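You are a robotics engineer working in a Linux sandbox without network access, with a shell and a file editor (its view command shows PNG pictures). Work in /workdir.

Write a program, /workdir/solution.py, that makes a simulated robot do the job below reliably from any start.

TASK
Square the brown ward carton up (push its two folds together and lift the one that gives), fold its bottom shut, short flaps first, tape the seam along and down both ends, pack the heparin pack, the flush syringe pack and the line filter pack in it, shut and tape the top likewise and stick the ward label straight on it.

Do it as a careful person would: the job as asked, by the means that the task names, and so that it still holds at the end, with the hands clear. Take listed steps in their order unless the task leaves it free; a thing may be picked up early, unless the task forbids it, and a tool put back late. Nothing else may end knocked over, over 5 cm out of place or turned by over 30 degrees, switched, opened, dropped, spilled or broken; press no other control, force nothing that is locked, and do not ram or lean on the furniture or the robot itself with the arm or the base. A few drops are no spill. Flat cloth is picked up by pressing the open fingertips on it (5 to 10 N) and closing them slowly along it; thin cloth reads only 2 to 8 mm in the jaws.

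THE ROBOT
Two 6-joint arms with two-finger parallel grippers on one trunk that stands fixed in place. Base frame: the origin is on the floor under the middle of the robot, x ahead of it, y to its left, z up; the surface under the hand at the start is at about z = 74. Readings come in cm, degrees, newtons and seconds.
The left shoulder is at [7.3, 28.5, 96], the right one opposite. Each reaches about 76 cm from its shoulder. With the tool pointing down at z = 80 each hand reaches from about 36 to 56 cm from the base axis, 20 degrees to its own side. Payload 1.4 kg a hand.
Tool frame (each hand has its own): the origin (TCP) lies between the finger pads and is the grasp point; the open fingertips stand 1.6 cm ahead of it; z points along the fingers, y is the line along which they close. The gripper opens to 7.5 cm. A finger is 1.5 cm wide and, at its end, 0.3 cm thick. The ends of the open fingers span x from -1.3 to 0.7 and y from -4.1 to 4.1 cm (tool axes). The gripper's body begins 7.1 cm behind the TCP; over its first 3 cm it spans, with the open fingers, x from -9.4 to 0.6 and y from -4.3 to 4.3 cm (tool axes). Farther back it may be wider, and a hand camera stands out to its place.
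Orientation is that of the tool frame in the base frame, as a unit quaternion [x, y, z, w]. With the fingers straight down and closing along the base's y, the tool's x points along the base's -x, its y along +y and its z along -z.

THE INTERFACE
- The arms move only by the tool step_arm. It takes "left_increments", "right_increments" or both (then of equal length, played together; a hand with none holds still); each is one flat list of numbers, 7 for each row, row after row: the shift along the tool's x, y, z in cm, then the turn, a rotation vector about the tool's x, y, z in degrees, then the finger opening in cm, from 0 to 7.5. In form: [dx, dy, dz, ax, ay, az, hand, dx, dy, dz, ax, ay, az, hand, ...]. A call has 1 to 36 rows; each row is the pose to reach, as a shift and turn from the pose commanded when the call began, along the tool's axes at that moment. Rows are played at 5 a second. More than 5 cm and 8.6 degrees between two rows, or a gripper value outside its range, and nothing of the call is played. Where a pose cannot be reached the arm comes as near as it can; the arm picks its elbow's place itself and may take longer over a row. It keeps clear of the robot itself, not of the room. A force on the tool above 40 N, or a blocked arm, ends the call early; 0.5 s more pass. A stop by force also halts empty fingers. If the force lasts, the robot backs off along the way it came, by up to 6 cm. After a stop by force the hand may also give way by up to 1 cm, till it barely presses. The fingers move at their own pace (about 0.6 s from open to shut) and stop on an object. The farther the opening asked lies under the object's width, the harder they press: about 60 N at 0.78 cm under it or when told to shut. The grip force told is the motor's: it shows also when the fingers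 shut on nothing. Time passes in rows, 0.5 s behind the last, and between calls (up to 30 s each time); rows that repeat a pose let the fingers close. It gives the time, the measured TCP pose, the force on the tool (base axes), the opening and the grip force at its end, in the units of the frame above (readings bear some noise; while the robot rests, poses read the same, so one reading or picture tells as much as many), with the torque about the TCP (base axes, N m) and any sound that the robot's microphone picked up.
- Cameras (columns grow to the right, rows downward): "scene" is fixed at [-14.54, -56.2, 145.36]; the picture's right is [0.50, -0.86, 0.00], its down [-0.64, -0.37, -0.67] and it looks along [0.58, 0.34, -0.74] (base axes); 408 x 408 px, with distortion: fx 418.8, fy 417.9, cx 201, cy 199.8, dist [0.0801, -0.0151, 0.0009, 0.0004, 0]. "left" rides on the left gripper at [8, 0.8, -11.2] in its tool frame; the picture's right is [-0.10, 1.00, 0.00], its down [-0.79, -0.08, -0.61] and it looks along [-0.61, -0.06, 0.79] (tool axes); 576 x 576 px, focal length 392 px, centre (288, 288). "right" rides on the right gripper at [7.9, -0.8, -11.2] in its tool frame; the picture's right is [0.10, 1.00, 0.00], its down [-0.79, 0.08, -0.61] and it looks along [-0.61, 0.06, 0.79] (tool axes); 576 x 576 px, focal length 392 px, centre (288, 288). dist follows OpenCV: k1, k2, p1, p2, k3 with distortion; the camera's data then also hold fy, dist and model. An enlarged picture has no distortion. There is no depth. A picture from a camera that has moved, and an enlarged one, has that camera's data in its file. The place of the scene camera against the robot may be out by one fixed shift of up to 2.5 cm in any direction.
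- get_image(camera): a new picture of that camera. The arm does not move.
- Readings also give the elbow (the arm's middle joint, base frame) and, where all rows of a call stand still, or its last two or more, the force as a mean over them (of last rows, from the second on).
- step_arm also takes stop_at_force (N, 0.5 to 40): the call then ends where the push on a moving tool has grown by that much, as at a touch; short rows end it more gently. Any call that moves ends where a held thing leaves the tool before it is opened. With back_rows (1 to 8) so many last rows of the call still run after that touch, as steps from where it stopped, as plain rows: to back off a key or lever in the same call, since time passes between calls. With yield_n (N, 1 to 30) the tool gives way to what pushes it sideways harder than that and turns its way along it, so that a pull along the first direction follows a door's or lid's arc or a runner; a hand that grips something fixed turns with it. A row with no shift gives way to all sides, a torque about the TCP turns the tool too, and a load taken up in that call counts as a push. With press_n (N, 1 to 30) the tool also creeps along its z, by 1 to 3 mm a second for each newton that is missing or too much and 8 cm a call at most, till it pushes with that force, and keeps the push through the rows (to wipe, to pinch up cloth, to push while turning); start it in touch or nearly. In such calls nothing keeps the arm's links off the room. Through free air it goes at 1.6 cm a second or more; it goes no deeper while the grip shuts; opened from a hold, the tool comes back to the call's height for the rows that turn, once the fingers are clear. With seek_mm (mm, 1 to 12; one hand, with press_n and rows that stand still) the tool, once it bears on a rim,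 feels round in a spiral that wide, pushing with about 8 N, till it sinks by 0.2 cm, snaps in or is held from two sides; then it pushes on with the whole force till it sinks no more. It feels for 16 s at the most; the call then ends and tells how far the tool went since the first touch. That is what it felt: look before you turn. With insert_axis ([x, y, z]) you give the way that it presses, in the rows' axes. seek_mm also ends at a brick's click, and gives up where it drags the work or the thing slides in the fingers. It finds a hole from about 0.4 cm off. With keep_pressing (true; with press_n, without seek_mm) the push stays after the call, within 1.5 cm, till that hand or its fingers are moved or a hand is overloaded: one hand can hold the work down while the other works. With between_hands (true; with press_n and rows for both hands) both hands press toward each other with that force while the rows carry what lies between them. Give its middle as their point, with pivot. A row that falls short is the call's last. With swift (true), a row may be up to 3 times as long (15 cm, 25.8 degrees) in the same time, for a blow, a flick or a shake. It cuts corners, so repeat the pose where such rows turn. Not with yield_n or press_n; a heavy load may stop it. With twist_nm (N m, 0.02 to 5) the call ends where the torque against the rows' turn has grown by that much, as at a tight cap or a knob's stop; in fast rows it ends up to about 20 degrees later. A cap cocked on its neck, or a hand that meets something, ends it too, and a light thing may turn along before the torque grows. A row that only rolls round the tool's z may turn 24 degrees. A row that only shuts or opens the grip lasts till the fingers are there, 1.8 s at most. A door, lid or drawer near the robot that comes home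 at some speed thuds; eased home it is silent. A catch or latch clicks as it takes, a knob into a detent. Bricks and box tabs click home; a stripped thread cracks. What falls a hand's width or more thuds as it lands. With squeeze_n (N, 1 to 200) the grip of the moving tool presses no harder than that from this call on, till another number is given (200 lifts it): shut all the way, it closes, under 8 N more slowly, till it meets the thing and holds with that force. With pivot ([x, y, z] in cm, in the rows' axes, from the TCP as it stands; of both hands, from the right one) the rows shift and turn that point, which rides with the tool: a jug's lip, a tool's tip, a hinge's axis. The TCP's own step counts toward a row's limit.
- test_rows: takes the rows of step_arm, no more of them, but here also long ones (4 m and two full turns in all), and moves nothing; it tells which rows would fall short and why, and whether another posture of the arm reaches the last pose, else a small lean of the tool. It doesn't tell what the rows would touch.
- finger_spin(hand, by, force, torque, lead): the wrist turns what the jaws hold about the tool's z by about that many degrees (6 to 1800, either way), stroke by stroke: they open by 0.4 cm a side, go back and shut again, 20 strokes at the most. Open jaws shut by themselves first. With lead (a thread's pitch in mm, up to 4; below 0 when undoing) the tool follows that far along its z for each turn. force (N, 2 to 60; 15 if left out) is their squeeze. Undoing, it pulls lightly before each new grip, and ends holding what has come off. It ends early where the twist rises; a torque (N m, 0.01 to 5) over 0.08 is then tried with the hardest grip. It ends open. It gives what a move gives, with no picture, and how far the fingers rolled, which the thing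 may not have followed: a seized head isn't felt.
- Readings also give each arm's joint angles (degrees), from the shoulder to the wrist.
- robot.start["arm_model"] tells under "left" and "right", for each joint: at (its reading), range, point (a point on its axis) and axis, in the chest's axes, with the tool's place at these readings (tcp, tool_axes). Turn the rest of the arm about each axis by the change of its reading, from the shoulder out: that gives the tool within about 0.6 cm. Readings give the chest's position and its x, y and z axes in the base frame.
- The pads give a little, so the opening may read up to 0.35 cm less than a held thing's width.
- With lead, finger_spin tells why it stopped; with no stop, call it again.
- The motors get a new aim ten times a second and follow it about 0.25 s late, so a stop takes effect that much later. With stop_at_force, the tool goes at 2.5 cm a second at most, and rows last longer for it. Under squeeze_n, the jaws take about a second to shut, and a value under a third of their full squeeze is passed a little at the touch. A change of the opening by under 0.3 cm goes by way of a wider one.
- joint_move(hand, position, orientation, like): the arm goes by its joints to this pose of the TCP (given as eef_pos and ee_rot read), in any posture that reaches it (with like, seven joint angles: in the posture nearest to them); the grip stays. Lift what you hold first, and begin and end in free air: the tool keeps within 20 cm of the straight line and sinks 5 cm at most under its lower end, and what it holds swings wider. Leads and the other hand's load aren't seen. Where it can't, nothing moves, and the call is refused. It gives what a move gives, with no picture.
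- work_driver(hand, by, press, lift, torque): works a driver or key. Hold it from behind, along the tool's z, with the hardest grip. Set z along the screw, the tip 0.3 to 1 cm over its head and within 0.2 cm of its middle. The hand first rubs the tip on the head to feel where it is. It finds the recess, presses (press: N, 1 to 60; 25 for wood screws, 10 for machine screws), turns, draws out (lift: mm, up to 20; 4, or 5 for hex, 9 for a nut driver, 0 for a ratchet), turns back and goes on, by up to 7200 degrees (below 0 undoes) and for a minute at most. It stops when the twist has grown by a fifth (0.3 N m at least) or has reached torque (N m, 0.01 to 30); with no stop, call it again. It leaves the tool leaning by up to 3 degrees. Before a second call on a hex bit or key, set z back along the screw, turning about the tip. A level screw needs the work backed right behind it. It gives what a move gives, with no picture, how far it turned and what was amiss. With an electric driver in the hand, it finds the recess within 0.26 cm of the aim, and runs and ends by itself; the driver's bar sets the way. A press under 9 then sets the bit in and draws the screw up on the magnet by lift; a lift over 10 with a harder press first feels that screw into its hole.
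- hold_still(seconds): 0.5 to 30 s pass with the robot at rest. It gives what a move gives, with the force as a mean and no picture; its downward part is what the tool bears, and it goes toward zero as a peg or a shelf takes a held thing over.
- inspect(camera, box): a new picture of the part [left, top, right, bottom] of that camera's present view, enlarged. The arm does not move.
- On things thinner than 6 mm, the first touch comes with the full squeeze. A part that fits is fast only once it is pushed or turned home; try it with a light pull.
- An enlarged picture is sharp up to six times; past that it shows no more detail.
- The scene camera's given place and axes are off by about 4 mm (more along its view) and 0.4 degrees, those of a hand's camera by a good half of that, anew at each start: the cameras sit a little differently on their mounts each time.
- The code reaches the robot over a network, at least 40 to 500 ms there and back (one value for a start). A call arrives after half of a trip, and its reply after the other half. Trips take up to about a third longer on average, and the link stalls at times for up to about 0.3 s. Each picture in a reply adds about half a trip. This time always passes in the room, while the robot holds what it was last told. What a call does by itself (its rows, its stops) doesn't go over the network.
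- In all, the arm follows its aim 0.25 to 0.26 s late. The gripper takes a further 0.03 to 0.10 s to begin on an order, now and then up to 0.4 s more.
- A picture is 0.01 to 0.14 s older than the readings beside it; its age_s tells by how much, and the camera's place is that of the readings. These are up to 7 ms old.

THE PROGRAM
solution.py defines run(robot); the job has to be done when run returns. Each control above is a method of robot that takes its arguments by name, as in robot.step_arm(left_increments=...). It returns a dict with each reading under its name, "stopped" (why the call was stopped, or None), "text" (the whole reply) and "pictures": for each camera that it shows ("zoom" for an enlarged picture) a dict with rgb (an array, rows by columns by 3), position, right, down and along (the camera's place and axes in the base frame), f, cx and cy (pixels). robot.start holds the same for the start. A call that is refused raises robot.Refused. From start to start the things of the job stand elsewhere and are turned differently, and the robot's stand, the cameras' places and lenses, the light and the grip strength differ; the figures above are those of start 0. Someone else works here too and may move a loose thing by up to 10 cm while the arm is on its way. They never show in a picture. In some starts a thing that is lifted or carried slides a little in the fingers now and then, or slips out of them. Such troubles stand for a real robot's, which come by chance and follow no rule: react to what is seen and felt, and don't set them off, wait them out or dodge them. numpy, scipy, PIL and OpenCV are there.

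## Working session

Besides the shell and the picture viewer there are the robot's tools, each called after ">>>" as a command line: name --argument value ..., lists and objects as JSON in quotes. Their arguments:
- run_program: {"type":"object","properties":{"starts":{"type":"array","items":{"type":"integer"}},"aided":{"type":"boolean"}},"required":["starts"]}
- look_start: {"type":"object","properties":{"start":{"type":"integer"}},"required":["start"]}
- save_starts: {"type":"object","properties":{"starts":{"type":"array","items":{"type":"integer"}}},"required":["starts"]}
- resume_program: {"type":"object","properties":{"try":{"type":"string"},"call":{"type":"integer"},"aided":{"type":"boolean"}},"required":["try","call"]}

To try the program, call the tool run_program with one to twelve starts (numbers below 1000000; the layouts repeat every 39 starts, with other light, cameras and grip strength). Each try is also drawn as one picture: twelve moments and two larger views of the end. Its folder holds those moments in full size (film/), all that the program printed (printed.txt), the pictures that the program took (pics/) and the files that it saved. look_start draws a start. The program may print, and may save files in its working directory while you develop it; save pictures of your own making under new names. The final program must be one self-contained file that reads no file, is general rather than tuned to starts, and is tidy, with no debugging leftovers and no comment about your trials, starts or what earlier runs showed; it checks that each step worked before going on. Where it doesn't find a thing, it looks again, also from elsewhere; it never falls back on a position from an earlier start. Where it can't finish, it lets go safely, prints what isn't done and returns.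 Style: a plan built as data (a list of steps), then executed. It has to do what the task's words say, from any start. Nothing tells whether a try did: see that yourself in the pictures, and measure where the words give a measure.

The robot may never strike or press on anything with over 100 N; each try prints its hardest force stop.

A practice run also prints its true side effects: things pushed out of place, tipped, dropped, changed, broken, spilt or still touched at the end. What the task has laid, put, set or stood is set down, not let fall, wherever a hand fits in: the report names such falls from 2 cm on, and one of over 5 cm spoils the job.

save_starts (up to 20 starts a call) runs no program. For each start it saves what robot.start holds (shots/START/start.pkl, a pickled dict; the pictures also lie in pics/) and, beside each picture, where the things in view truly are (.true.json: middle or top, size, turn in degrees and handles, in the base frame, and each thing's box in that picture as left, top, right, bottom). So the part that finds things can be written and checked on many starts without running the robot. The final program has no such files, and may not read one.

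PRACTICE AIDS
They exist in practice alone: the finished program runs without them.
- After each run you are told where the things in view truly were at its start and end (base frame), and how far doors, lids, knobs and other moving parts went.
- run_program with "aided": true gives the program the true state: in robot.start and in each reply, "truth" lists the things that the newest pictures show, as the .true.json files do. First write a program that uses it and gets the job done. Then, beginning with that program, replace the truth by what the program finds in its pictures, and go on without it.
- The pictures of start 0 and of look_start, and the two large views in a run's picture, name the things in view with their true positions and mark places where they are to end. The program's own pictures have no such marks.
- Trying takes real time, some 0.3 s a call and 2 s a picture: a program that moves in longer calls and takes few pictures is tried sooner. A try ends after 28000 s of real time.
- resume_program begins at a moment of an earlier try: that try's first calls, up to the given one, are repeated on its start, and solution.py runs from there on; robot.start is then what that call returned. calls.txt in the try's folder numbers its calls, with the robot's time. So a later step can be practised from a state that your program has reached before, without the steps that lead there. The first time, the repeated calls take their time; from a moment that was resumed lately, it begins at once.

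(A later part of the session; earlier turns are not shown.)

```bash
cd /workdir; cat src/a_geometry.py src/e_things.py
```

```text
import re
from contextlib import suppress
from copy import copy
from functools import lru_cache, partial
from itertools import product

import cv2
import numpy as np
from scipy.linalg import block_diag
from scipy.spatial.distance import cdist

# ---------------------------------------------------------------- geometry (cm, degrees, newtons)

X, Y, Z = np.eye(3)
ZERO = np.zeros(3)
TABLE = 74.0


def unit(v):
    v = np.asarray(v, float)
    return v / np.linalg.norm(v)


def cross(a, b):
    return np.array([a[1] * b[2] - a[2] * b[1], a[2] * b[0] - a[0] * b[2], a[0] * b[1] - a[1] * b[0]])


def sin(deg):
    return np.sin(np.radians(deg))


def cos(deg):
    return np.cos(np.radians(deg))


def wrap(deg, period=360):
    return (deg + period / 2) % period - period / 2


def bearing(v):
    return np.degrees(np.arctan2(v[1], v[0]))


def heading(azimuth, elevation=0):
    return np.array([cos(azimuth) * cos(elevation), sin(azimuth) * cos(elevation), sin(elevation)])


def turn(vector):
    """Rotation matrix of a rotation vector."""
    return cv2.Rodrigues(np.radians(np.asarray(vector, float)))[0]


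def turn_vector(R):
    return np.degrees(cv2.Rodrigues(np.ascontiguousarray(R))[0].ravel())


def axes(z, x=None, y=None):
    """A frame with this z axis, and its x or y axis as near as can be to the given one."""
    z = unit(z)
    if x is None:
        x = cross(y, z)
    x = unit(x - z * np.dot(x, z))
    return np.column_stack([x, cross(z, x), z])


class Pose:
    def __init__(self, p=ZERO, R=np.eye(3)):
        self.p, self.R = np.array(p, float), np.array(R, float)

    def __matmul__(self, other):
        return Pose(self.at(other.p), self.R @ other.R)

    def __add__(self, shift):
        return Pose(self.p + shift, self.R)

    def __sub__(self, shift):
        return Pose(self.p - shift, self.R)

    def at(self, *points):
        """Local points in the outer frame."""
        return np.asarray(points[0] if len(points) == 1 else points, float) @ self.R.T + self.p

    def local(self, points):
        return (np.asarray(points, float) - self.p) @ self.R

    def inverse(self):
        return Pose(-self.p @ self.R, self.R.T)

    def turned(self, vector, about):
        R = turn(vector)
        return Pose(about + R @ (self.p - about), R @ self.R)

    def toward(self, other, share):
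        return Pose(self.p + (other.p - self.p) * share, self.R @ turn(turn_vector(self.R.T @ other.R) * share))

    def gap(self, other):
        return np.linalg.norm(other.p - self.p), np.linalg.norm(turn_vector(self.R.T @ other.R))

    @property
    def yaw(self):
        return bearing(self.R[:, 0])


def level(x, y, z, yaw):
    return Pose([x, y, z], turn(Z * yaw))


def placing(point, R, at):
    """The pose with axes R whose local point 'at' lies on the given point."""
    return Pose(point - R @ at, R)


# ---------------------------------------------------------------- the arms

SIDE = {'left': 1, 'right': -1}
OTHER = {'left': 'right', 'right': 'left'}
LIMITS = np.array([[-148, 173], [-88, 118], [2, 175], [-88, 88], [2, 178], [-118, 118]], float)
STIFFNESS = np.array([400, 400, 300, 14, 14, 10.0])
FLANGE = np.array([[0, 0, 1], [0, 1, 0], [-1, 0, 0]], float)
OPEN = 7.5
TIP = np.array([-0.3, 0, 1.6])


def shoulder(hand):
    return np.array([6, 30 * SIDE[hand], 96.0])


def forward(hand, q):
    """The tool's pose, and the places of shoulder, elbow, both wrist joints and the motor that stands out from the second."""
    s = SIDE[hand]
    R = turn(Z * -s * q[0])
    joints = [shoulder(hand) + R @ [2, 0, 0]]
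    for angle, link in ((q[1], [0, 0, 26.4]), (q[2] - 90, [24.5, 0, 6]), (q[3], [7.4, 0, 0])):
        R = R @ turn(Y * angle)
        joints.append(joints[-1] + R @ link)
    motor, R = joints[-1] + R[:, 2] * 7, R @ turn(Z * s * (q[4] - 90)) @ turn(X * -s * q[5])
    return Pose(joints[-1] + R @ [16.63, 0, -4.4], R @ FLANGE), joints + [motor]


def inverse(hand, pose):
    """Joint angles for a pose, and how many degrees they keep from their ends (below 0: out of reach)."""
    s, upper, fore = SIDE[hand], 26.4, 25.22
    w = pose.at(-4.4, 0, -16.63) - shoulder(hand)
    azimuth = bearing(w)
    R = turn(Z * -azimuth) @ pose.R @ FLANGE.T
    yaw = np.degrees(np.arcsin(np.clip(R[1, 0], -1, 1)))
    pitch = (bearing([R[0, 0], -R[2, 0]]) + 90) % 360 - 90
    R = turn(Z * -yaw) @ turn(Y * -pitch) @ R
    out, up = np.hypot(w[0], w[1]) - 2 - 7.4 * cos(pitch), w[2] + 7.4 * sin(pitch)
    span = np.hypot(out, up)
    bend = np.degrees(np.arccos(np.clip((span ** 2 - upper ** 2 - fore ** 2) / (2 * upper * fore), -1, 1)))
    lean = bearing([up, out]) - bearing([upper + fore * cos(bend), fore * sin(bend)])
    q = np.array([-s * azimuth, lean, bend + 13.76, pitch - lean - bend + 76.24, 90 + s * yaw, -s * bearing(R[1:, 1])])
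    return q, min((q - LIMITS[:, 0]).min(), (LIMITS[:, 1] - q).min(), 8 * (upper + fore - span))


def jacobian(hand, q):
    """Shift and turn of the tool for one degree of each joint."""
    here = forward(hand, q)[0]
    moved = [forward(hand, q + step)[0] for step in np.eye(6) * 0.05]
    return np.array([np.r_[m.p - here.p, turn_vector(m.R @ here.R.T)] for m in moved]).T / 0.05


def pushing(hand, pose, force, at=TIP, twist=ZERO):
    """The pose to command so that the soft arm, standing at 'pose', pushes with this force at a point of the tool."""
    q = inverse(hand, pose)[0]
    torque = jacobian(hand, q).T @ np.r_[np.asarray(force) * 0.573, cross(pose.R @ at, force) * 0.01 + twist]
    return forward(hand, q + np.degrees(torque / STIFFNESS))[0]


@lru_cache(64)
def hand_balls(opening):
    """Balls (x, y, z, radius) in the tool frame that fill fingers, gripper and camera."""
    finger = [(-0.3, 0.15, 1.4, 0.2), (0.2, 0.3, 0, 0.4), (-1.2, 0.3, 0, 0.4), (0.1, 0.5, -2.7, 0.5), (-3, 0.6, -1.8, 0.6),
              (-5.2, 0.5, -3.2, 0.5), (-3, 1, -4, 1), (0, 0.6, -5.6, 0.6), (-8.8, 0.6, -6, 0.6), (-4.4, 1.1, -5.6, 1.2)]
    balls = [(x, s * (opening / 2 + y), z, r) for x, y, z, r in finger for s in (1, -1)]
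    balls += [(x, y, -8.6, 1.6) for x in (-7.9, -4.4, -0.9) for y in (-2.8, 0, 2.8)]
    return np.array(balls + [(-4.4, 0, -12.5, 3.3), (2, 0, -11.8, 1.2), (5, 0, -11.8, 1.2), (8.7, 0, -12, 2)])


def carried(pose, balls):
    return np.column_stack([pose.at(balls[:, :3]), balls[:, 3]])


def arm_balls(hand, pose, opening, q=None):
    """Balls in the base frame that fill the hand and the arm."""
    root, elbow, pitch, yaw, motor = forward(hand, inverse(hand, pose)[0] if q is None else q)[1]
    links = [(*motor, 3.3), (*(motor + yaw) / 2, 3.2), (*yaw, 3.9), (*pitch, 4)] + [(*(pitch + (elbow - pitch) * share), 3.5) for share in (0.25, 0.5, 0.75, 1)]
    links += [(*(root + (elbow - root) * share), 4.5) for share in (0.55, 0.78)]
    return np.vstack([carried(pose, hand_balls(opening)), links])


def between(one, other):
    return (cdist(one[:, :3], other[:, :3]) - one[:, None, 3] - other[None, :, 3]).min()


CUBE = np.array([[x, y, z] for x in (-0.5, 0.5) for y in (-0.5, 0.5) for z in (-0.5, 0.5)])


class Box:
    def __init__(self, pose, size):
        self.pose, self.size = pose, np.array(size, float)

    def corners(self):
        return self.pose.at(CUBE * self.size)

    def hides(self, eye, points):
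        """Which of the points lie behind the box as seen from the eye."""
        start = self.pose.local(eye)
        ray = self.pose.local(points) - start + 1e-9
        one, two = (-self.size / 2 - start) / ray, (self.size / 2 - start) / ray
        enters, leaves = np.minimum(one, two).max(axis=1), np.maximum(one, two).min(axis=1)
        return (enters < leaves) & (leaves > 0) & (enters < 1 - 0.6 / np.linalg.norm(ray, axis=1))

    def balls(self, step=3):
        """Balls that roughly fill the box."""
        radius = min(self.size.min(), step) / 2
        ticks = [np.linspace(radius - side / 2, side / 2 - radius, 1 + int(np.ceil((side - 2 * radius) / step))) for side in self.size]
        return carried(self.pose, np.array([(*point, radius) for point in product(*ticks)]))


class Drum(Box):
    """A cylinder about the z axis."""
    RING = np.array([[cos(a) / 2, sin(a) / 2, z] for a in range(0, 360, 15) for z in (-0.5, 0.5)])

    def corners(self):
        return self.pose.at(self.RING * self.size)

    def balls(self, step=3):
        radius = min(self.size.min(), step) / 2
        return carried(self.pose, np.insert(self.RING[::3] * (self.size - 2 * radius), 3, radius, axis=1))


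class Obstacles:
    """Named boxes, to measure the distance to."""

    def __init__(self, boxes, skip=()):
        self.names = [name for name in boxes if not any(word in name for word in skip)]
        self.R = np.array([boxes[name].pose.R for name in self.names])
        self.p = np.array([boxes[name].pose.p for name in self.names])[:, None]
        self.half = np.array([boxes[name].size / 2 for name in self.names])[:, None]
        self.round = np.array([type(boxes[name]) is Drum for name in self.names])

    def gaps(self, balls):
        """The distance from each box to each ball."""
        local = np.abs((balls[:, :3] - self.p) @ self.R)
        local[self.round, :, :2] = np.linalg.norm(local[self.round, :, :2], axis=2, keepdims=True) * [1, 0]
        beyond = local - self.half
        return np.linalg.norm(np.maximum(beyond, 0), axis=2) + np.minimum(beyond.max(axis=2), 0) - balls[:, 3]

    def nearest(self, balls):
        return min(zip(self.gaps(balls).min(axis=1), self.names))


TRUNK = {'crossbar': Box(Pose([4.25, 0, 81.7]), (26.5, 88, 8.5)),
         'mast': Box(Pose([-3, 0, 120]), (10, 10, 80)),
         'left base': Box(Pose([6, 30, 91]), (12, 12, 16)),
         'right base': Box(Pose([6, -30, 91]), (12, 12, 16))}


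# ---------------------------------------------------------------- the things of the job, as (colour, box) parts about a foot on the table

PACKS = {'heparin pack': ('blue', (10, 5.2, 4.2)), 'flush syringe pack': ('green', (13, 4.6, 3.6)), 'line filter pack': ('red', (7.5, 5, 4))}
HUB = np.array([3.8, 0.8, 5.4])
SHAPES = {
    'flat carton': [('card', Box(Pose([0, 0, 0.2]), (36.7, 25.3, 0.3))),
                    ('card', Box(Pose([-7.45, 0, 1.1]), (21.8, 25.3, 0.3))),
                    ('card', Box(Pose([10.95, 0, 0.85], turn(Y * 2)), (14.8, 25.3, 0.3)))],
    'tape gun': [('red', Box(Pose([-9.5, -1.75, 2.9]), (11.6, 2.2, 3.0))),
                 ('dark', Drum(Pose([14.15, -5, 2.9]), (2.4, 2.4, 5.2))),
                 ('tape', Box(level(11.0, -1.5, 2.9, -58), (6.6, 0.1, 4.8))),
                 ('tape', Drum(Pose(HUB - Z * 2.5), (10.5, 10.5, 4.8))),
                 ('red', Drum(Pose(HUB), (7, 7, 0.1)))],
    'ward label': [('dark', Box(Pose([0, 2.6, 3.7]), (11.6, 11.2, 7.4))),
                   ('white', Box(Pose([0, 0, 7.5]), (7.6, 11.4, 0.05)))],
    **{name: [('pack', Box(Pose(Z * size[2] / 2), size))] for name, (_, size) in PACKS.items()}}
BALLS = {name: np.vstack([box.balls() for _, box in parts]) for name, parts in SHAPES.items()}
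MARKS = {'flat carton': ('card', 0.8), 'tape gun': ('red', HUB[2]), 'ward label': ('dark', 5),
         **{name: (colour, size[2] - 0.7) for name, (colour, size) in PACKS.items()}}


def foot(place):
    return level(place[0], place[1], TABLE, place[2])


def parts_of(name, place):
    """The parts of a thing that has this pose, or lies at this (x, y, yaw)."""
    frame = place if isinstance(place, Pose) else foot(place)
    return [(colour, type(box)(frame @ box.pose, box.size)) for colour, box in SHAPES[name]]


class Cover:
    """Scores how well parts cover the pixels of their colours."""

    def __init__(self, views, colours, scale=4, screens=()):
        self.views, self.colours, self.scale = views, list(colours), scale
        self.evidence = [[view.evidence(colour, scale, screens) for colour in self.colours] for view in views]

    def sums(self, parts):
        """The evidence under the parts, and how many pixels that can be seen they cover."""
        total = area = 0
        corners = [box.corners() for _, box in parts]
        for view, evidence in zip(self.views, self.evidence):
            canvas = view.paint(corners, self.scale, [1 + self.colours.index(colour) for colour, _ in parts])
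            left, top, width, height = cv2.boundingRect(canvas)
            window = np.s_[top:top + height, left:left + width]
            for k, layer in enumerate(evidence):
                under = layer[window][canvas[window] == k + 1]
                total, area = total + under.sum(), area + np.abs(under).sum()
        return total, area


def blobs(views, colour, height):
    """The middles and areas (cm2) of the patches of a colour, taken to lie at this height over the table."""
    found = []
    for view in views:
        mask = cv2.morphologyEx(np.uint8(view.colour[colour] * view.open > 0.5), cv2.MORPH_OPEN, np.ones((2, 2)))
        _, _, stats, middles = cv2.connectedComponentsWithStats(mask)
        for pixels, middle in zip(stats[1:, 4], middles[1:]):
            if pixels > 12:
                here, right, down = view.ground([middle, middle + [1, 0], middle + [0, 1]], TABLE + height)
                if np.linalg.norm(here - view.eye.p) < 80:
                    found.append((here, pixels * abs(cross(right - here, down - here)[2])))
    return sorted(found, key=lambda blob: -blob[1])


def search(views, name, allowed, guess=None, screens=()):
    """The place (x, y, yaw) at which a thing explains the pictures best, and the share of its pixels that agree."""
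    colour, height = MARKS[name]
    least = {'card': 60, 'dark': 15}.get(colour, 12 if name == 'tape gun' else 0.4)
    seeds = []
    for spot, area in blobs(views, colour, height):
        if area > least and allowed(spot) and all(np.linalg.norm(spot - seed) > 3 for seed in seeds):
            seeds.append(spot)
    anchor = HUB[:2] if name == 'tape gun' else np.zeros(2)
    cover = Cover(views, {colour for colour, _ in SHAPES[name]}, 2 if name in PACKS else 4, screens)

    def placed(values):
        return np.r_[values[:2] - turn(Z * values[2])[:2, :2] @ anchor, values[2]]

    def score(values):
        return cover.sums(parts_of(name, placed(values)))[0]

    period = 360 if name in ('tape gun', 'ward label') else 180
    starts = [(*seed[:2], yaw) for seed in seeds[:7] for yaw in range(0, period, 30)]
    tries = sorted((climb(score, start, (2.5, 2.5, 15), 1) for start in starts), key=lambda pair: -pair[0])[:6]
    starts = [values for _, values in tries] + ([] if guess is None else [np.r_[level(*guess[:2], 0, guess[2]).at(*anchor, 0)[:2], guess[2]]])
    best = None
    for total, values in (climb(score, start, (1.2, 1.2, 8), 3) for start in starts):
        parts = parts_of(name, placed(values))
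        share = 0.5 + 0.5 * total / max(1, cover.sums(parts)[1])
        if name in PACKS:
            bands = [(view.colour[colour] * view.paint([parts[0][1].corners()])).sum() for view in views]
            total *= min(1, sum(bands) / (0.04 * max(total, 1) * 4))
        askew = name == 'flat carton' and guess is not None and abs(wrap(values[2] - guess[2], 180)) > 50
        if total > 30 and allowed(values) and not askew and (best is None or total * share ** 4 > best[0]):
            best = total * share ** 4, placed(values), share
    return best and best[1:]


# ---------------------------------------------------------------- the table and what stands on it for good

CELL = 0.5
GRID = np.stack(np.meshgrid(np.arange(-30, 110, CELL), np.arange(-100, 70, CELL), [TABLE], indexing='ij'), axis=-1)[:, :, 0]


def floor_plan(views):
    """For each cell of the table's plane: whether any view shows bare table there, and whether any shows white."""
    bare, white = np.zeros((2, *GRID.shape[:2]), np.float32)
    for view in views:
        pixels = view.project(GRID)
        near = (view.eye.local(GRID)[..., 2] > 5) & (np.linalg.norm(GRID - view.camera.p, axis=2) < 80)
        for plan, colour in ((bare, 'table'), (white, 'white')):
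            np.maximum(plan, sample(view.colour[colour] * view.open, pixels) * near, out=plan)
    bare = cv2.morphologyEx(np.uint8(bare > 0.6), cv2.MORPH_OPEN, np.ones((5, 5)))
    _, patches, stats, _ = cv2.connectedComponentsWithStats(bare)
    bare = (stats[patches, 4] * CELL ** 2 > 80) & (patches > 0)
    return bare, (white > 0.5) & ~bare


class Desk:
    """The table's frame (x away from the robot, y to the left), its edges, the walls behind and to the left, and the leaflet."""

    def __init__(self, views, carton):
        bare, white = floor_plan(views)
        cells = GRID[bare]
        rim = GRID[bare & (cv2.dilate(np.uint8(white), np.ones((5, 5))) > 0)]

        def straight(yaw):
            return sum((rim @ axis > np.percentile(cells @ axis, 99.8) - 1.5).sum() for axis in (heading(yaw), heading(yaw + 90)))

        self.yaw = max(np.arange(-50, 51) + bearing(carton), key=straight)
        self.frame = level(0, 0, TABLE, self.yaw)
        (self.front, _, _), (self.back, self.left, _) = np.percentile(self.frame.local(cells), (0.1, 99.9), axis=0)
        self.boxes = {'left wall': Box(self.frame @ Pose([0, self.left + 21, 50]), (400, 40, 100)),
                      'back wall': Box(self.frame @ Pose([self.back + 21, 0, 50]), (40, 400, 100)),
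                      'leaflet': self.leaflet(np.float32(white) - bare, self.frame.local([*carton[:2], 0]))}

    def margin(self, points):
        """How far the points lie inside the table's edges."""
        x, y, _ = np.moveaxis(self.frame.local(points), -1, 0)
        return np.min([x - self.front, self.back - x, self.left - y], axis=0)

    def leaflet(self, whiteness, carton):
        """It stands like a tent behind the carton: a straight white foot with bare table before it and beside it."""
        spots = np.stack(np.meshgrid(*[np.arange(-26, 26.1, CELL)] * 2, [0], indexing='ij'), axis=-1)[:, :, 0]
        depth, side, _ = np.moveaxis(self.frame.local(GRID), 2, 0)
        possible = (depth < self.back - 8) & (depth > carton[0] + 10) & (abs(side - carton[1]) < 28)
        yaws, scores = np.arange(-24, 25, 3) + self.yaw, []
        for yaw in yaws:
            x, y, _ = np.moveaxis(spots @ turn(Z * yaw), 2, 0)
            kernel = np.where(abs(y) < 21, np.sign(x) * (abs(x) < 3), -1.0 * ((x > 0) & (x < 5) & (abs(y) < 25)))
            scores.append(cv2.filter2D(whiteness, -1, kernel / np.abs(kernel).sum()) * possible)
        k, i, j = np.unravel_index(np.argmax(scores), np.shape(scores))
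        return Box(level(*GRID[i, j], yaws[k]) @ Pose(ZERO, turn(Y * 20)) @ Pose([8, 0, 10]), (16, 43, 37))


# ---------------------------------------------------------------- the carton once it stands

WALLS = {'near': (0, 11, 15, 0), 'inner': (90, 7.5, 22, 0.4), 'far': (180, 11, 15, 0), 'outer': (270, 7.5, 22, 0.4)}
FLAP, CARD = 7.5, 0.35
ON_FLAPS, ON_BOTTOM = 17.8, 10.8
# For each flap: the hand that twists it in, how far, and its grips in the flap's frame with their costs.
PINCHES = {wall: ('right', 52, [(abs(lean - 20) * 0.01 + abs(along) * 0.05, Pose([0, along * s, 6], axes([0, s * sin(lean), -cos(lean)], y=-X * s)))
                                for lean in range(0, 41, 10) for along in (0, -2, -4)]) for wall, s in (('far', 1), ('near', -1))}
PINCHES.update({wall: ('left', 83, [(abs(pitch - 15) * 0.02, Pose([0, -9.3 * s, 5.8], turn(Z * -90 * s) @ pointing(180, pitch)))
                                    for pitch in range(0, 41, 5)]) for wall, s in (('inner', 1), ('outer', -1))})


class Carton:
    """Its frame lies on the upper rim, with x toward the end near the left arm and y toward the robot.

    The values are x, y, yaw, how far it is out of square, and how far the four upper flaps are folded in."""

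    def __init__(self, values, height):
        self.values, self.height = np.array(values, float), height
        self.frame = level(values[0], values[1], TABLE + height, values[2])
        self.folds = dict(zip(WALLS, self.values[4:]))

    def folded(self, **folds):
        return Carton([*self.values[:4], *{**self.folds, **folds}.values()], self.height)

    def hinge(self, wall):
        """A frame on the wall's upper hinge, with x outward."""
        yaw, distance, _, rise = WALLS[wall]
        to_middle, outward = (self.values[3], 0) if rise else (0, self.values[3])
        return self.frame @ level(*heading(yaw + to_middle)[:2] * distance, rise, yaw + outward)

    def flap(self, wall, fold=None):
        """The same frame turned with the flap, which runs along z."""
        return self.hinge(wall) @ Pose(ZERO, turn(Y * -(self.folds[wall] if fold is None else fold)))

    def boxes(self):
        boxes = {}
        for wall, (_, _, width, rise) in WALLS.items():
            tall = self.height + rise
            boxes['carton %s wall' % wall] = Box(self.hinge(wall) @ Pose(Z * -tall / 2), (CARD, width + 0.2, tall))
            boxes['carton %s flap' % wall] = Box(self.flap(wall) @ Pose(Z * (FLAP / 2 - 0.1)), (CARD, width - 0.6, FLAP))
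        return boxes

    def parts(self):
        return [('card', box) for box in self.boxes().values()]
```

```bash
cd /workdir; cat src/i_fold.py src/k_turn.py src/l_pack.py
```

```text
# ---------------------------------------------------------------- folding flaps

FOLD_RADIUS, SPRING_BACK, BEND = 5.6, 0.59, 108
CREASE_MOMENT, TWIST_FORCE, BEND_FORCE = 0.02, 8, 6


class Folder(Squarer):
    def twist(self, wall):
        """Pinches a flap and turns it about its hinge while pressing down: a push would only shove the light carton along."""
        (hand, last, grips), carton = PINCHES[wall], self.carton
        first, axis = carton.folds[wall], -carton.hinge(wall).R[:, 1]

        def keys(grip):
            return [carton.flap(wall) @ grip @ Pose(Z * -6)] + [carton.flap(wall, fold) @ grip for fold in np.linspace(first, last, 4)]

        self.rest(OTHER[hand])
        grip = self.choose(hand, grips, keys, opening=0.5, skip=('carton' if hand == 'left' else wall + ' flap',), enough=1.5)
        self.arrive(hand, keys(grip)[0], 4)
        self.move(hand, keys(grip)[1], speed=1.5)
        if 0.1 < self.grip(hand, 0) < 0.6:
            peek(self, 'pinched', wall, grip.p, grip.R[:, 2])  #dev
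            path = []
            for fold in np.linspace(first, last, 22):
                moment = max(0, CREASE_MOMENT * WALLS[wall][2] * ramp(fold - first, 0, 35) - TWIST_FORCE * grip.p[2] * sin(fold) / 100)
                path.append(pushing(hand, carton.flap(wall, fold) @ grip, -Z * TWIST_FORCE, ZERO, axis * moment))
            self.move(hand, *path, *path[-1:] * DWELL)
            x, _, z = carton.hinge(wall).local(self.pose(hand).p)
            peek(self, 'twisted', round(bearing([z, -x])))  #dev
            self.stand(carton.folded(**{wall: SPRING_BACK * min(bearing([z, -x]), last)}))
            self.move(hand, self.carton.flap(wall) @ grip, rows=8)
        self.grip(hand, 2.5)
        self.move(hand, self.command[hand] @ Pose(Z * -6), speed=2)
        self.find_carton(carton)

    def back_up(self, hand, wall):
        """Sets the shut fingertips against a wall, so that the carton cannot slide that way. Returns the way back."""
        hinge = self.carton.hinge(wall)
        choices = [(cost * 0.4 + R[:, 2] @ hinge.R[:, 0] * 2, placing(hinge.at(0.5, 0, -1.8), R, TIP))
                   for cost, R in postures(hand, hinge.p, range(-60, 61, 15), range(25, 96, 10), range(-90, 91, 30))]
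        out = hinge.R[:, 0] * 3
        pose = self.choose(hand, choices, lambda pose: [pose + out * 0.4, pose + out], opening=0, enough=1, other=resting(OTHER[hand]))
        print('   backs', hinge.R.T @ pose.R[:, 2], hinge.R.T @ pose.R[:, 0])  #dev
        self.rest(OTHER[hand])
        self.arrive(hand, pose + out, 0)
        self.move(hand, pose, speed=1)
        return pose + out

    def lean_on(self, hand, wall, way, folds, at, dwell=0):
        """Leads a fingertip along the way that a short flap takes through these angles, and presses on the flap as it goes."""
        first = self.carton.folds[wall]
        forces = np.interp(folds, (first, first + 20, max(80, first + 21), max(115, first + 22)), (0, BEND_FORCE, BEND_FORCE, 2.5))
        path = [pushing(hand, pose, self.carton.flap(wall, fold).R[:, 0] * -force, at) for pose, fold, force in zip(way, folds, forces)]
        self.move(hand, *path, *path[-1:] * (2 + dwell))

    def bend(self, wall):
        """The left hand's shut fingertips press the near flap down while the right ones back the carton up."""
        carton, hinge, first = self.carton, self.carton.hinge(wall), self.carton.folds[wall]
        folds = np.linspace(first - 20, BEND, 26)

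        def poses(choice, folds):
            return [placing(carton.flap(wall, fold).at(0.4, choice[0], FOLD_RADIUS), choice[1], TIP) for fold in folds]

        backing = self.back_up('right', 'far')
        choices = [(cost * 0.4 + abs(R[:, 2] @ hinge.R[:, 0] + 0.6) * 2 + abs(along) * 0.4, (along, R)) for along in (0, -2, 2)
                   for cost, R in postures('left', hinge.p, range(-60, 61, 15), range(25, 96, 10), range(-90, 91, 30))]
        choice = self.choose('left', choices, lambda choice: poses(choice, folds[::5]), opening=0, skip=(wall + ' flap',), enough=1.5)
        self.arrive('left', *poses(choice, [first - 32]), 0)
        self.lean_on('left', wall, poses(choice, folds), folds, TIP, DWELL)
        peek(self, 'bent', wall, choice[0], hinge.local(self.pose('left').at(TIP)))  #dev
        self.stand(carton.folded(**{wall: SPRING_BACK * BEND}))
        self.move('left', *poses(choice, np.linspace(BEND, 50, 8)), *[pose + Z * 3 for pose in poses(choice, [50])])
        self.move('right', backing)
        self.find_carton(*[carton.folded(**{wall: fold}) for fold in np.arange(first, 50, 12)])

    def crease(self, wall, last):
        """The open right hand comes down astride a short wall, one finger on the flap, and squeezes the flap toward the wall."""
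        carton, hinge, first, s = self.carton, self.carton.hinge(wall), self.carton.folds[wall], 1 if wall == 'far' else -1
        folds, inner = np.linspace(min(first, 70) - 20, 122, 26), TIP + Y * s * (OPEN / 2 + 0.15)

        def poses(choice, folds):
            leans = np.interp(folds, (30, 110), choice[1:])
            return [placing(carton.flap(wall, fold).at(0.2, choice[0] * s, np.interp(fold, (90, 122), (5.2, 5.8))),
                            hinge.R @ axes([0, s * sin(lean), -cos(lean)], y=-X * s), inner) for fold, lean in zip(folds, leans)]

        backing = self.back_up('left', 'near') if first < 50 else self.rest('left')
        choices = [(abs(high - low) * 0.01 + abs(along) * 0.2, (along, high, low)) for along in np.arange(-4.5, 0.1, 0.5) for high in (0, 10, 20, 30) for low in (-4, 0, 4, 8, 12)]
        choice = self.choose('right', choices, lambda choice: poses(choice, folds[::5]), opening=OPEN, skip=(wall,), enough=1.2)
        way = poses(choice, folds)
        print('   crease', choice, self.gauge('right', OPEN, (wall,))(way))  #dev
        self.arrive('right', *poses(choice, [folds[0] - 10]), OPEN)
        self.lean_on('right', wall, way, folds, inner)
        depth = -hinge.local(self.pose('right').at(inner))[2]
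        peek(self, 'astride', hinge.local(self.pose('right').at(inner)))  #dev
        gap = CARD + np.clip(depth, 2, 4) * np.tan(np.radians(180 - last))
        way[-1] += hinge.R[:, 0] * (CARD / 2 - gap / 2 - hinge.local(way[-1].p)[0])
        self.move('right', way[-1])
        insist(self.play, {'right': [(way[-1], gap)] * DWELL}, squeeze_n=20)
        reached = min(last, 180 - bearing([min(depth, 4), self.width('right') - CARD])) * (depth > 2)
        done = reached > 128
        peek(self, 'creased', wall, round(gap, 2), self.width('right'), self.reading.get('right_finger_force'))  #dev
        insist(self.play, {'right': [(way[-1], opening) for opening in np.linspace(gap + 0.5, OPEN, 8)]})
        insist(self.move, 'right', *poses(choice, np.linspace(115, 40, 8)), speed=1.2)
        if backing:
            self.move('left', backing)
        self.stand(carton.folded(**{wall: SPRING_BACK * reached if done else 60}))
        self.find_carton(*[carton.folded(**{wall: fold}) for fold in np.arange(min(first, 49), 50, 12) if not done])
        # The long flaps hide a short one that is folded this far, so what the fingers felt counts.
        self.stand(self.carton.folded(**{wall: SPRING_BACK * reached if done else min(self.carton.folds[wall], 60)}))

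    def work_flap(self, wall, least, action, *arguments):
        """Repeats an action until the flap rests folded by at least this angle."""
        for _ in range(4):
            if self.carton.folds[wall] < least:
                action(wall, *arguments)
        if self.carton.folds[wall] < least:
            raise Trouble('the %s flap does not fold' % wall)

    def fold_short_flaps(self, crease):
        for wall in ('far', 'near'):
            self.work_flap(wall, 15, self.twist)
        self.work_flap('far', 72, self.crease, crease)
        self.work_flap('near', 52, self.bend)
        self.work_flap('near', 72, self.crease, crease)

    def fold_long_flaps(self):
        for wall in ('outer', 'inner'):
            self.work_flap(wall, 38, self.twist)

    def hold_down(self, hand, spots, pitch, force, **options):
        """A hand's shut fingertips press on the carton, at one of these spots. Returns their pose."""
        frame = self.carton.frame
        choices = [(cost + 0.15 * k, placing(frame.at(spot), R, TIP)) for k, spot in enumerate(spots)
                   for cost, R in postures(hand, frame.p, np.arange(-60, 31, 10) * SIDE[hand], range(20, 71, 10), range(-90, 91, 30), pitch)]
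        pose = self.choose(hand, choices, lambda pose: [pose + Z * 1.2], opening=0, enough=1.5, **options)
        print('   hold', frame.local(pose.at(TIP)), frame.R.T @ pose.R[:, 2], self.gauge(hand, 0, **options)([pose + Z * 1.2]))  #dev
        self.travel(hand, pose + Z * 2.5 - pose.R[:, 2] * 1.5, 0)
        self.settle(hand, tries=1)
        self.move(hand, pose + Z * 0.5, pushing(hand, pose, force), speed=0.8)
        return pose

    def let_go(self, hand, pose):
        self.move(hand, pose + Z, pose + Z * 2.5 - pose.R[:, 2] * 3, speed=1.2)


# ---------------------------------------------------------------- carrying the carton between both hands

SECTION = np.array([(0, y, z) for y in (-7.7, 7.7) for z in (5.6, -12.8)])
CLAMP_FORCE, CLAMP_OPENING = 7, {'left': 5, 'right': 0}


def axle(place, roll, lift=0):
    """A level frame in the middle of the carton, when that is rolled by this angle from standing on its flaps."""
    return foot(place) + Z * (lift - (SECTION @ turn(X * roll).T)[:, 2].min())


def on_end(hand, frame, R, roll, out):
    """A hand at its end wall. The left one turns the carton with two fingertips; the right one is only a pivot."""
    if hand == 'left':
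        return frame @ placing(X * (11.2 + out), turn(X * roll) @ R, np.array([-1, 0, 1.6]))
    return frame @ placing(X * -(11.2 + out), R, TIP)


class Carrier(Taper):
    def carry(self, start, goal, first, last):
        """Clamps the carton by its end walls and carries it from start to goal, while rolling it from the first to the last angle."""
        shares = np.linspace(0, 1, 31 if first != last else 16)
        keys = [(axle(start + (goal - start) * share, first + (last - first) * share, np.interp(share, (0, 0.14, 0.86, 1), (0, 1.5, 1.5, 0))),
                 (last - first) * (share - 0.5)) for share in shares]
        ways = {'left': [(abs(pitch - 33) * 0.03 + abs(roll) * 0.01, turn(X * roll) @ pointing(180, pitch))
                         for pitch in (25, 33, 41) for roll in range(-45, 46, 15)],
                'right': [((1 - pointing(azimuth, pitch)[0, 2]) * 3 + abs(roll) * 0.003, pointing(azimuth, pitch, roll))
                          for azimuth in range(-72, 1, 6) for pitch in range(10, 61, 10) for roll in range(-100, 101, 20)]}

        def poses(hand, R, keys, out):
            return [on_end(hand, frame, R, roll, out) for frame, roll in keys]

        def samples(hand, R):
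            return poses(hand, R, keys[::len(keys) // 2], 0) + poses(hand, R, keys[::len(keys) - 1], 3)

        def clamps(*skip):
            sweep = Drum(keys[len(keys) // 2][0] @ Pose(ZERO, turn(Y * 90)), (30, 30, max(2, 20 - np.linalg.norm((goal - start) * [1.2, 1.2, 0.3]))))
            return {hand: self.choose(hand, ways[hand], partial(samples, hand), opening=CLAMP_OPENING[hand], skip=('carton', 'arm', *skip),
                                      extra={'sweep': sweep}, enough=1.2) for hand in SIDE}

        try:
            chosen = clamps()
        except Trouble:
            zone = np.vstack([arm_balls(hand, pose, CLAMP_OPENING[hand]) for hand, R in clamps('pack').items() for pose in samples(hand, R)])
            self.clear_packs(np.vstack([zone, self.claim()]), self.packs_near(zone))
            chosen = clamps()
        for hand in SIDE:
            self.travel(hand, *poses(hand, chosen[hand], keys[:1], 3), CLAMP_OPENING[hand])
        self.settle(*SIDE, tries=1)
        closing = [(2, 0), (1, 0), (0, 0), (0, 0.25), (0, 0.5), (0, 0.75), (0, 1)]
        script = [(keys[0], *step) for step in closing] + [(key, 0, 1) for key in keys] + [(keys[-1], *step) for step in closing[::-1] + [(3, 0)]]
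        self.play({hand: [(pushing(hand, *poses(hand, chosen[hand], [key], out), key[0].R[:, 0] * -SIDE[hand] * CLAMP_FORCE * share), CLAMP_OPENING[hand])
                          for key, out, share in script] for hand in SIDE})
        peek(self, 'carried')  #dev

    def straighten(self, name):
        """Brings the carton to the site of this name, if it stands off it."""
        site = getattr(self, name)
        for _ in range(3):
            here, roll = self.carton.values[:3], 180 * (self.carton.height == ON_BOTTOM)
            if np.hypot(*(here - site)[:2]) < 2.5 and abs(here[2] - site[2]) < 4.5:
                return
            self.carry(here, site, roll, roll)
            self.stand(Carton([*site, *self.carton.values[3:]], self.carton.height))
            self.find_carton()
        raise Trouble('the carton does not stay at its site')

    def turn_over(self):
        """Two quarter turns stand the carton on its taped bottom."""
        if self.carton and self.carton.height == ON_FLAPS:
            self.straighten('turn_site')
            self.carry(self.carton.values[:3], self.turn_site, 0, 90)
            self.stand(None)
            self.things['carton'] = Drum(axle(self.turn_site, 90) @ Pose(ZERO, turn(Y * 90)), (27, 27, 22))
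        if not self.carton:
            self.carry(self.turn_site, self.turn_site, 90, 180)
            self.stand(Carton([*self.turn_site, 0, 0, 0, 0, 0], ON_BOTTOM))
            self.find_carton()


# ---------------------------------------------------------------- packing

FLOOR, PACK_SQUEEZE = 0.9, 25
# The hand's way down into the carton, in its frame: x (toward the camera), y, z, the hand's lean toward its camera and toward the robot, its turn.
OUTER_ROW = [(-0.8, -2, 15.5, 8, 14, 0), (-0.8, -2.4, 1, 8, 14, 0), (-2.4, -3.6, -2.8, 12, 15, 0), (-2.9, -4.2, -6.2, 12, 15, 0)]
INNER_ROW = [(-0.8, 0, 15.5, 8, 12, 0), (-0.8, 1, 1, 8, 2, 4), (-2.3, 2.7, -2.8, 12, 0, 6), (-2.7, 3, -6.6, 12, 0, 4)]
# For each pack: that way, and toward which end of the carton the camera stands out.
BERTHS = {'heparin pack': (OUTER_ROW, -1), 'flush syringe pack': (INNER_ROW, 1), 'line filter pack': (OUTER_ROW, 1)}
PACK_GRIPS = [(abs(lean - 12) * 0.02 + abs(cant) * 0.025, (end, lean, cant)) for end in (1, -1) for lean in (4, 12, 20) for cant in (-10, 0, 10)]


def pack_grip(name, end, lean, cant):
    """A grip toward one end of a pack, with the hand leaning toward its camera and canted sideways."""
    length, _, height = PACKS[name][1]
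    return Pose([min(length / 2 - 1.2, 7.9 - length / 2) * end, 0, height - 0.7], turn(Z * 90 * (1 - end)) @ turn(X * cant) @ turn(Y * lean) @ axes(-Z, x=X))


class Packer(Carrier):
    def choose_pack_site(self):
        """The carton is drawn in toward the right arm, which can then reach down into it, and the packs find room behind it."""
        fixed = Obstacles({**TRUNK, **self.things}, ('carton',))

        def cost(place):
            body = carried(foot(place), BODY)
            room = min(fixed.nearest(np.vstack([body, carried(foot(place), TURN_ROOM)]))[0], self.desk.margin(body[:, :3]).min() + 2)
            left, right = np.hypot(*(foot(place).at(X * 11) - shoulder('left'))[:2]), np.hypot(*(foot(place).p - shoulder('right'))[:2])
            return max(0, 1 - room) * 2 + max(0, left - 58) * 0.8 + abs(right - 30.5) * 0.3 + abs(place[2] - 100) * 0.05

        self.pack_site = min((self.turn_site + shift for shift in product(range(-10, 3), range(-8, 5), (-12, -6, 0, 6))), key=cost)
        print('   pack site', self.pack_site, round(cost(self.pack_site), 1))  #dev

    def best_grip(self, name, frame):
        return self.best('right', PACK_GRIPS, lambda choice: self.grip_keys(frame, pack_grip(name, *choice)),
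                         opening=OPEN, skip=(name, 'table'), other=resting('left'), apart=3, enough=1.5)[1:3]

    def fetch_pack(self, name):
        if name == self.dropped:
            self.locate(name, 'right')
        for _ in range(6):
            self.shift_until(name, lambda frame, slack: self.best_grip(name, frame)[1] > 0.5 + 0.7 * slack)
            self.rest('left')
            (end, lean, cant), _ = self.best_grip(name, foot(self.places[name]))
            grip = pack_grip(name, end, lean, cant)
            print('   grip', name, self.places[name], end, lean, cant, round(_, 1))  #dev
            if self.hover(name, grip, OPEN) and self.take(name, grip, OPEN, PACKS[name][1][1], 5, PACK_SQUEEZE):
                self.hold = pack_grip(name, 1, lean, 0)
                self.load['right'] = carried(self.hold.inverse(), BALLS[name])
                return
        raise Trouble('the %s could not be taken' % name)

    def way_in(self, name):
        keys, end = BERTHS[name]
        keys = [self.carton.frame @ Pose([x * end, y, z], turn(X * -cant) @ turn(Z * (90 * (1 - end) + yaw)) @ turn(Y * lean) @ axes(-Z, x=X))
                for x, y, z, lean, cant, yaw in keys]
        return keys[:1] + [one.toward(two, (k + 1) / count) for one, two, count in zip(keys, keys[1:], (7, 3, 2)) for k in range(count)]

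    def see_carton(self, name):
        """Fits the carton to what both hands see, the right one from over it. Returns how far it was from the expected place."""
        before, held = self.carton.values, parts_of(name, self.pose('right') @ self.hold.inverse())[0][1]
        views = self.look('right') + self.watch('left', self.carton.frame.at(0, 0, -1), 44, 55)
        fit = self.fit_carton([view.without([Box(held.pose, held.size + 3)]) for view in views], self.carton, 2)
        if fit.count > 50 and fit.match > 0.65:
            self.learn(fit)
            self.stand(Carton(fit.values, self.carton.height))
        else:
            self.find_carton()
        return np.linalg.norm((self.carton.values - before)[:3] / (1, 1, 5))

    def lower(self, name):
        """Takes the pack down into the carton step by step and lets it go there. False, if the hand was held up on the way."""
        way = self.way_in(name)
        way[-1] += Z * (TABLE + FLOOR - parts_of(name, way[-1] @ self.hold.inverse())[0][1].corners()[:, 2].min())
        self.arrive('right', way[0])
        with suppress(Slip):
            for k, pose in enumerate(way):
                self.move('right', pose, speed=0.7)
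                if k in (7, 10, 12): print(' ', self.carton.frame.R.T @ (self.pose('right').p - pose.p), end='')  #dev
                if self.pose('right').p[2] > pose.p[2] + 0.9:
                    self.move('right', *way[k::-1], speed=2)
                    return False
            self.grip('right', PACKS[name][1][1] + 1.2)
        self.release()
        self.move('right', self.command['right'] @ Pose(Z * -2.5), *way[max(0, k - 2)::-1], speed=2)
        return True

    def lies_packed(self, name):
        """Whether the carton shows something pale inside, away from the packs that went in before this one."""
        self.travel('right', self.way_in(name)[0])
        view, = self.look('right')
        spots = np.array([(x, y, -6.2) for x in np.arange(-9.5, 10) for y in np.arange(-6, 7)])
        for earlier in list(PACKS)[:list(PACKS).index(name)]:
            keys, end = BERTHS[earlier]
            middle = (keys[-1][0] - pack_grip(earlier, 1, 12, 0).p[0]) * end, keys[-1][1]
            spots = spots[(abs(spots[:, :2] - middle) > np.divide(PACKS[earlier][1][:2], 2) + 1).any(axis=1)]
        pixels = view.project(self.carton.frame.at(spots))[None]
        area = (sample(view.colour['pale'] * view.open, pixels) > 0.5).sum()
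        print('   packed', area, {k: (self.carton.frame.local(t['centre']).round(1), round(wrap(t['yaw'] - self.carton.frame.yaw, 180)), t['tilt']) for k, t in LOG['T'].items() if k == name})  #dev
        return area > 15

    def pack(self, name):
        if name == self.dropped and self.lies_packed(name):
            self.put(name, None)
            return
        self.straighten('pack_site')
        self.fetch_pack(name)
        for _ in range(3):
            self.arrive('right', self.way_in(name)[0])
            self.keep_hold()
            moved = self.see_carton(name)
            if np.linalg.norm((self.carton.values[:3] - self.pack_site) / (1, 1, 2)) > 6:
                raise Trouble('the carton has left its site')
            if moved < 2 and self.lower(name):
                break
        else:
            raise Trouble('the %s does not go down into the carton' % name)
        if not self.lies_packed(name):
            self.put(name, (*self.carton.values[:2], 0))
            self.dropped = name
            raise Trouble('the %s is not to be seen in the carton' % name)
```

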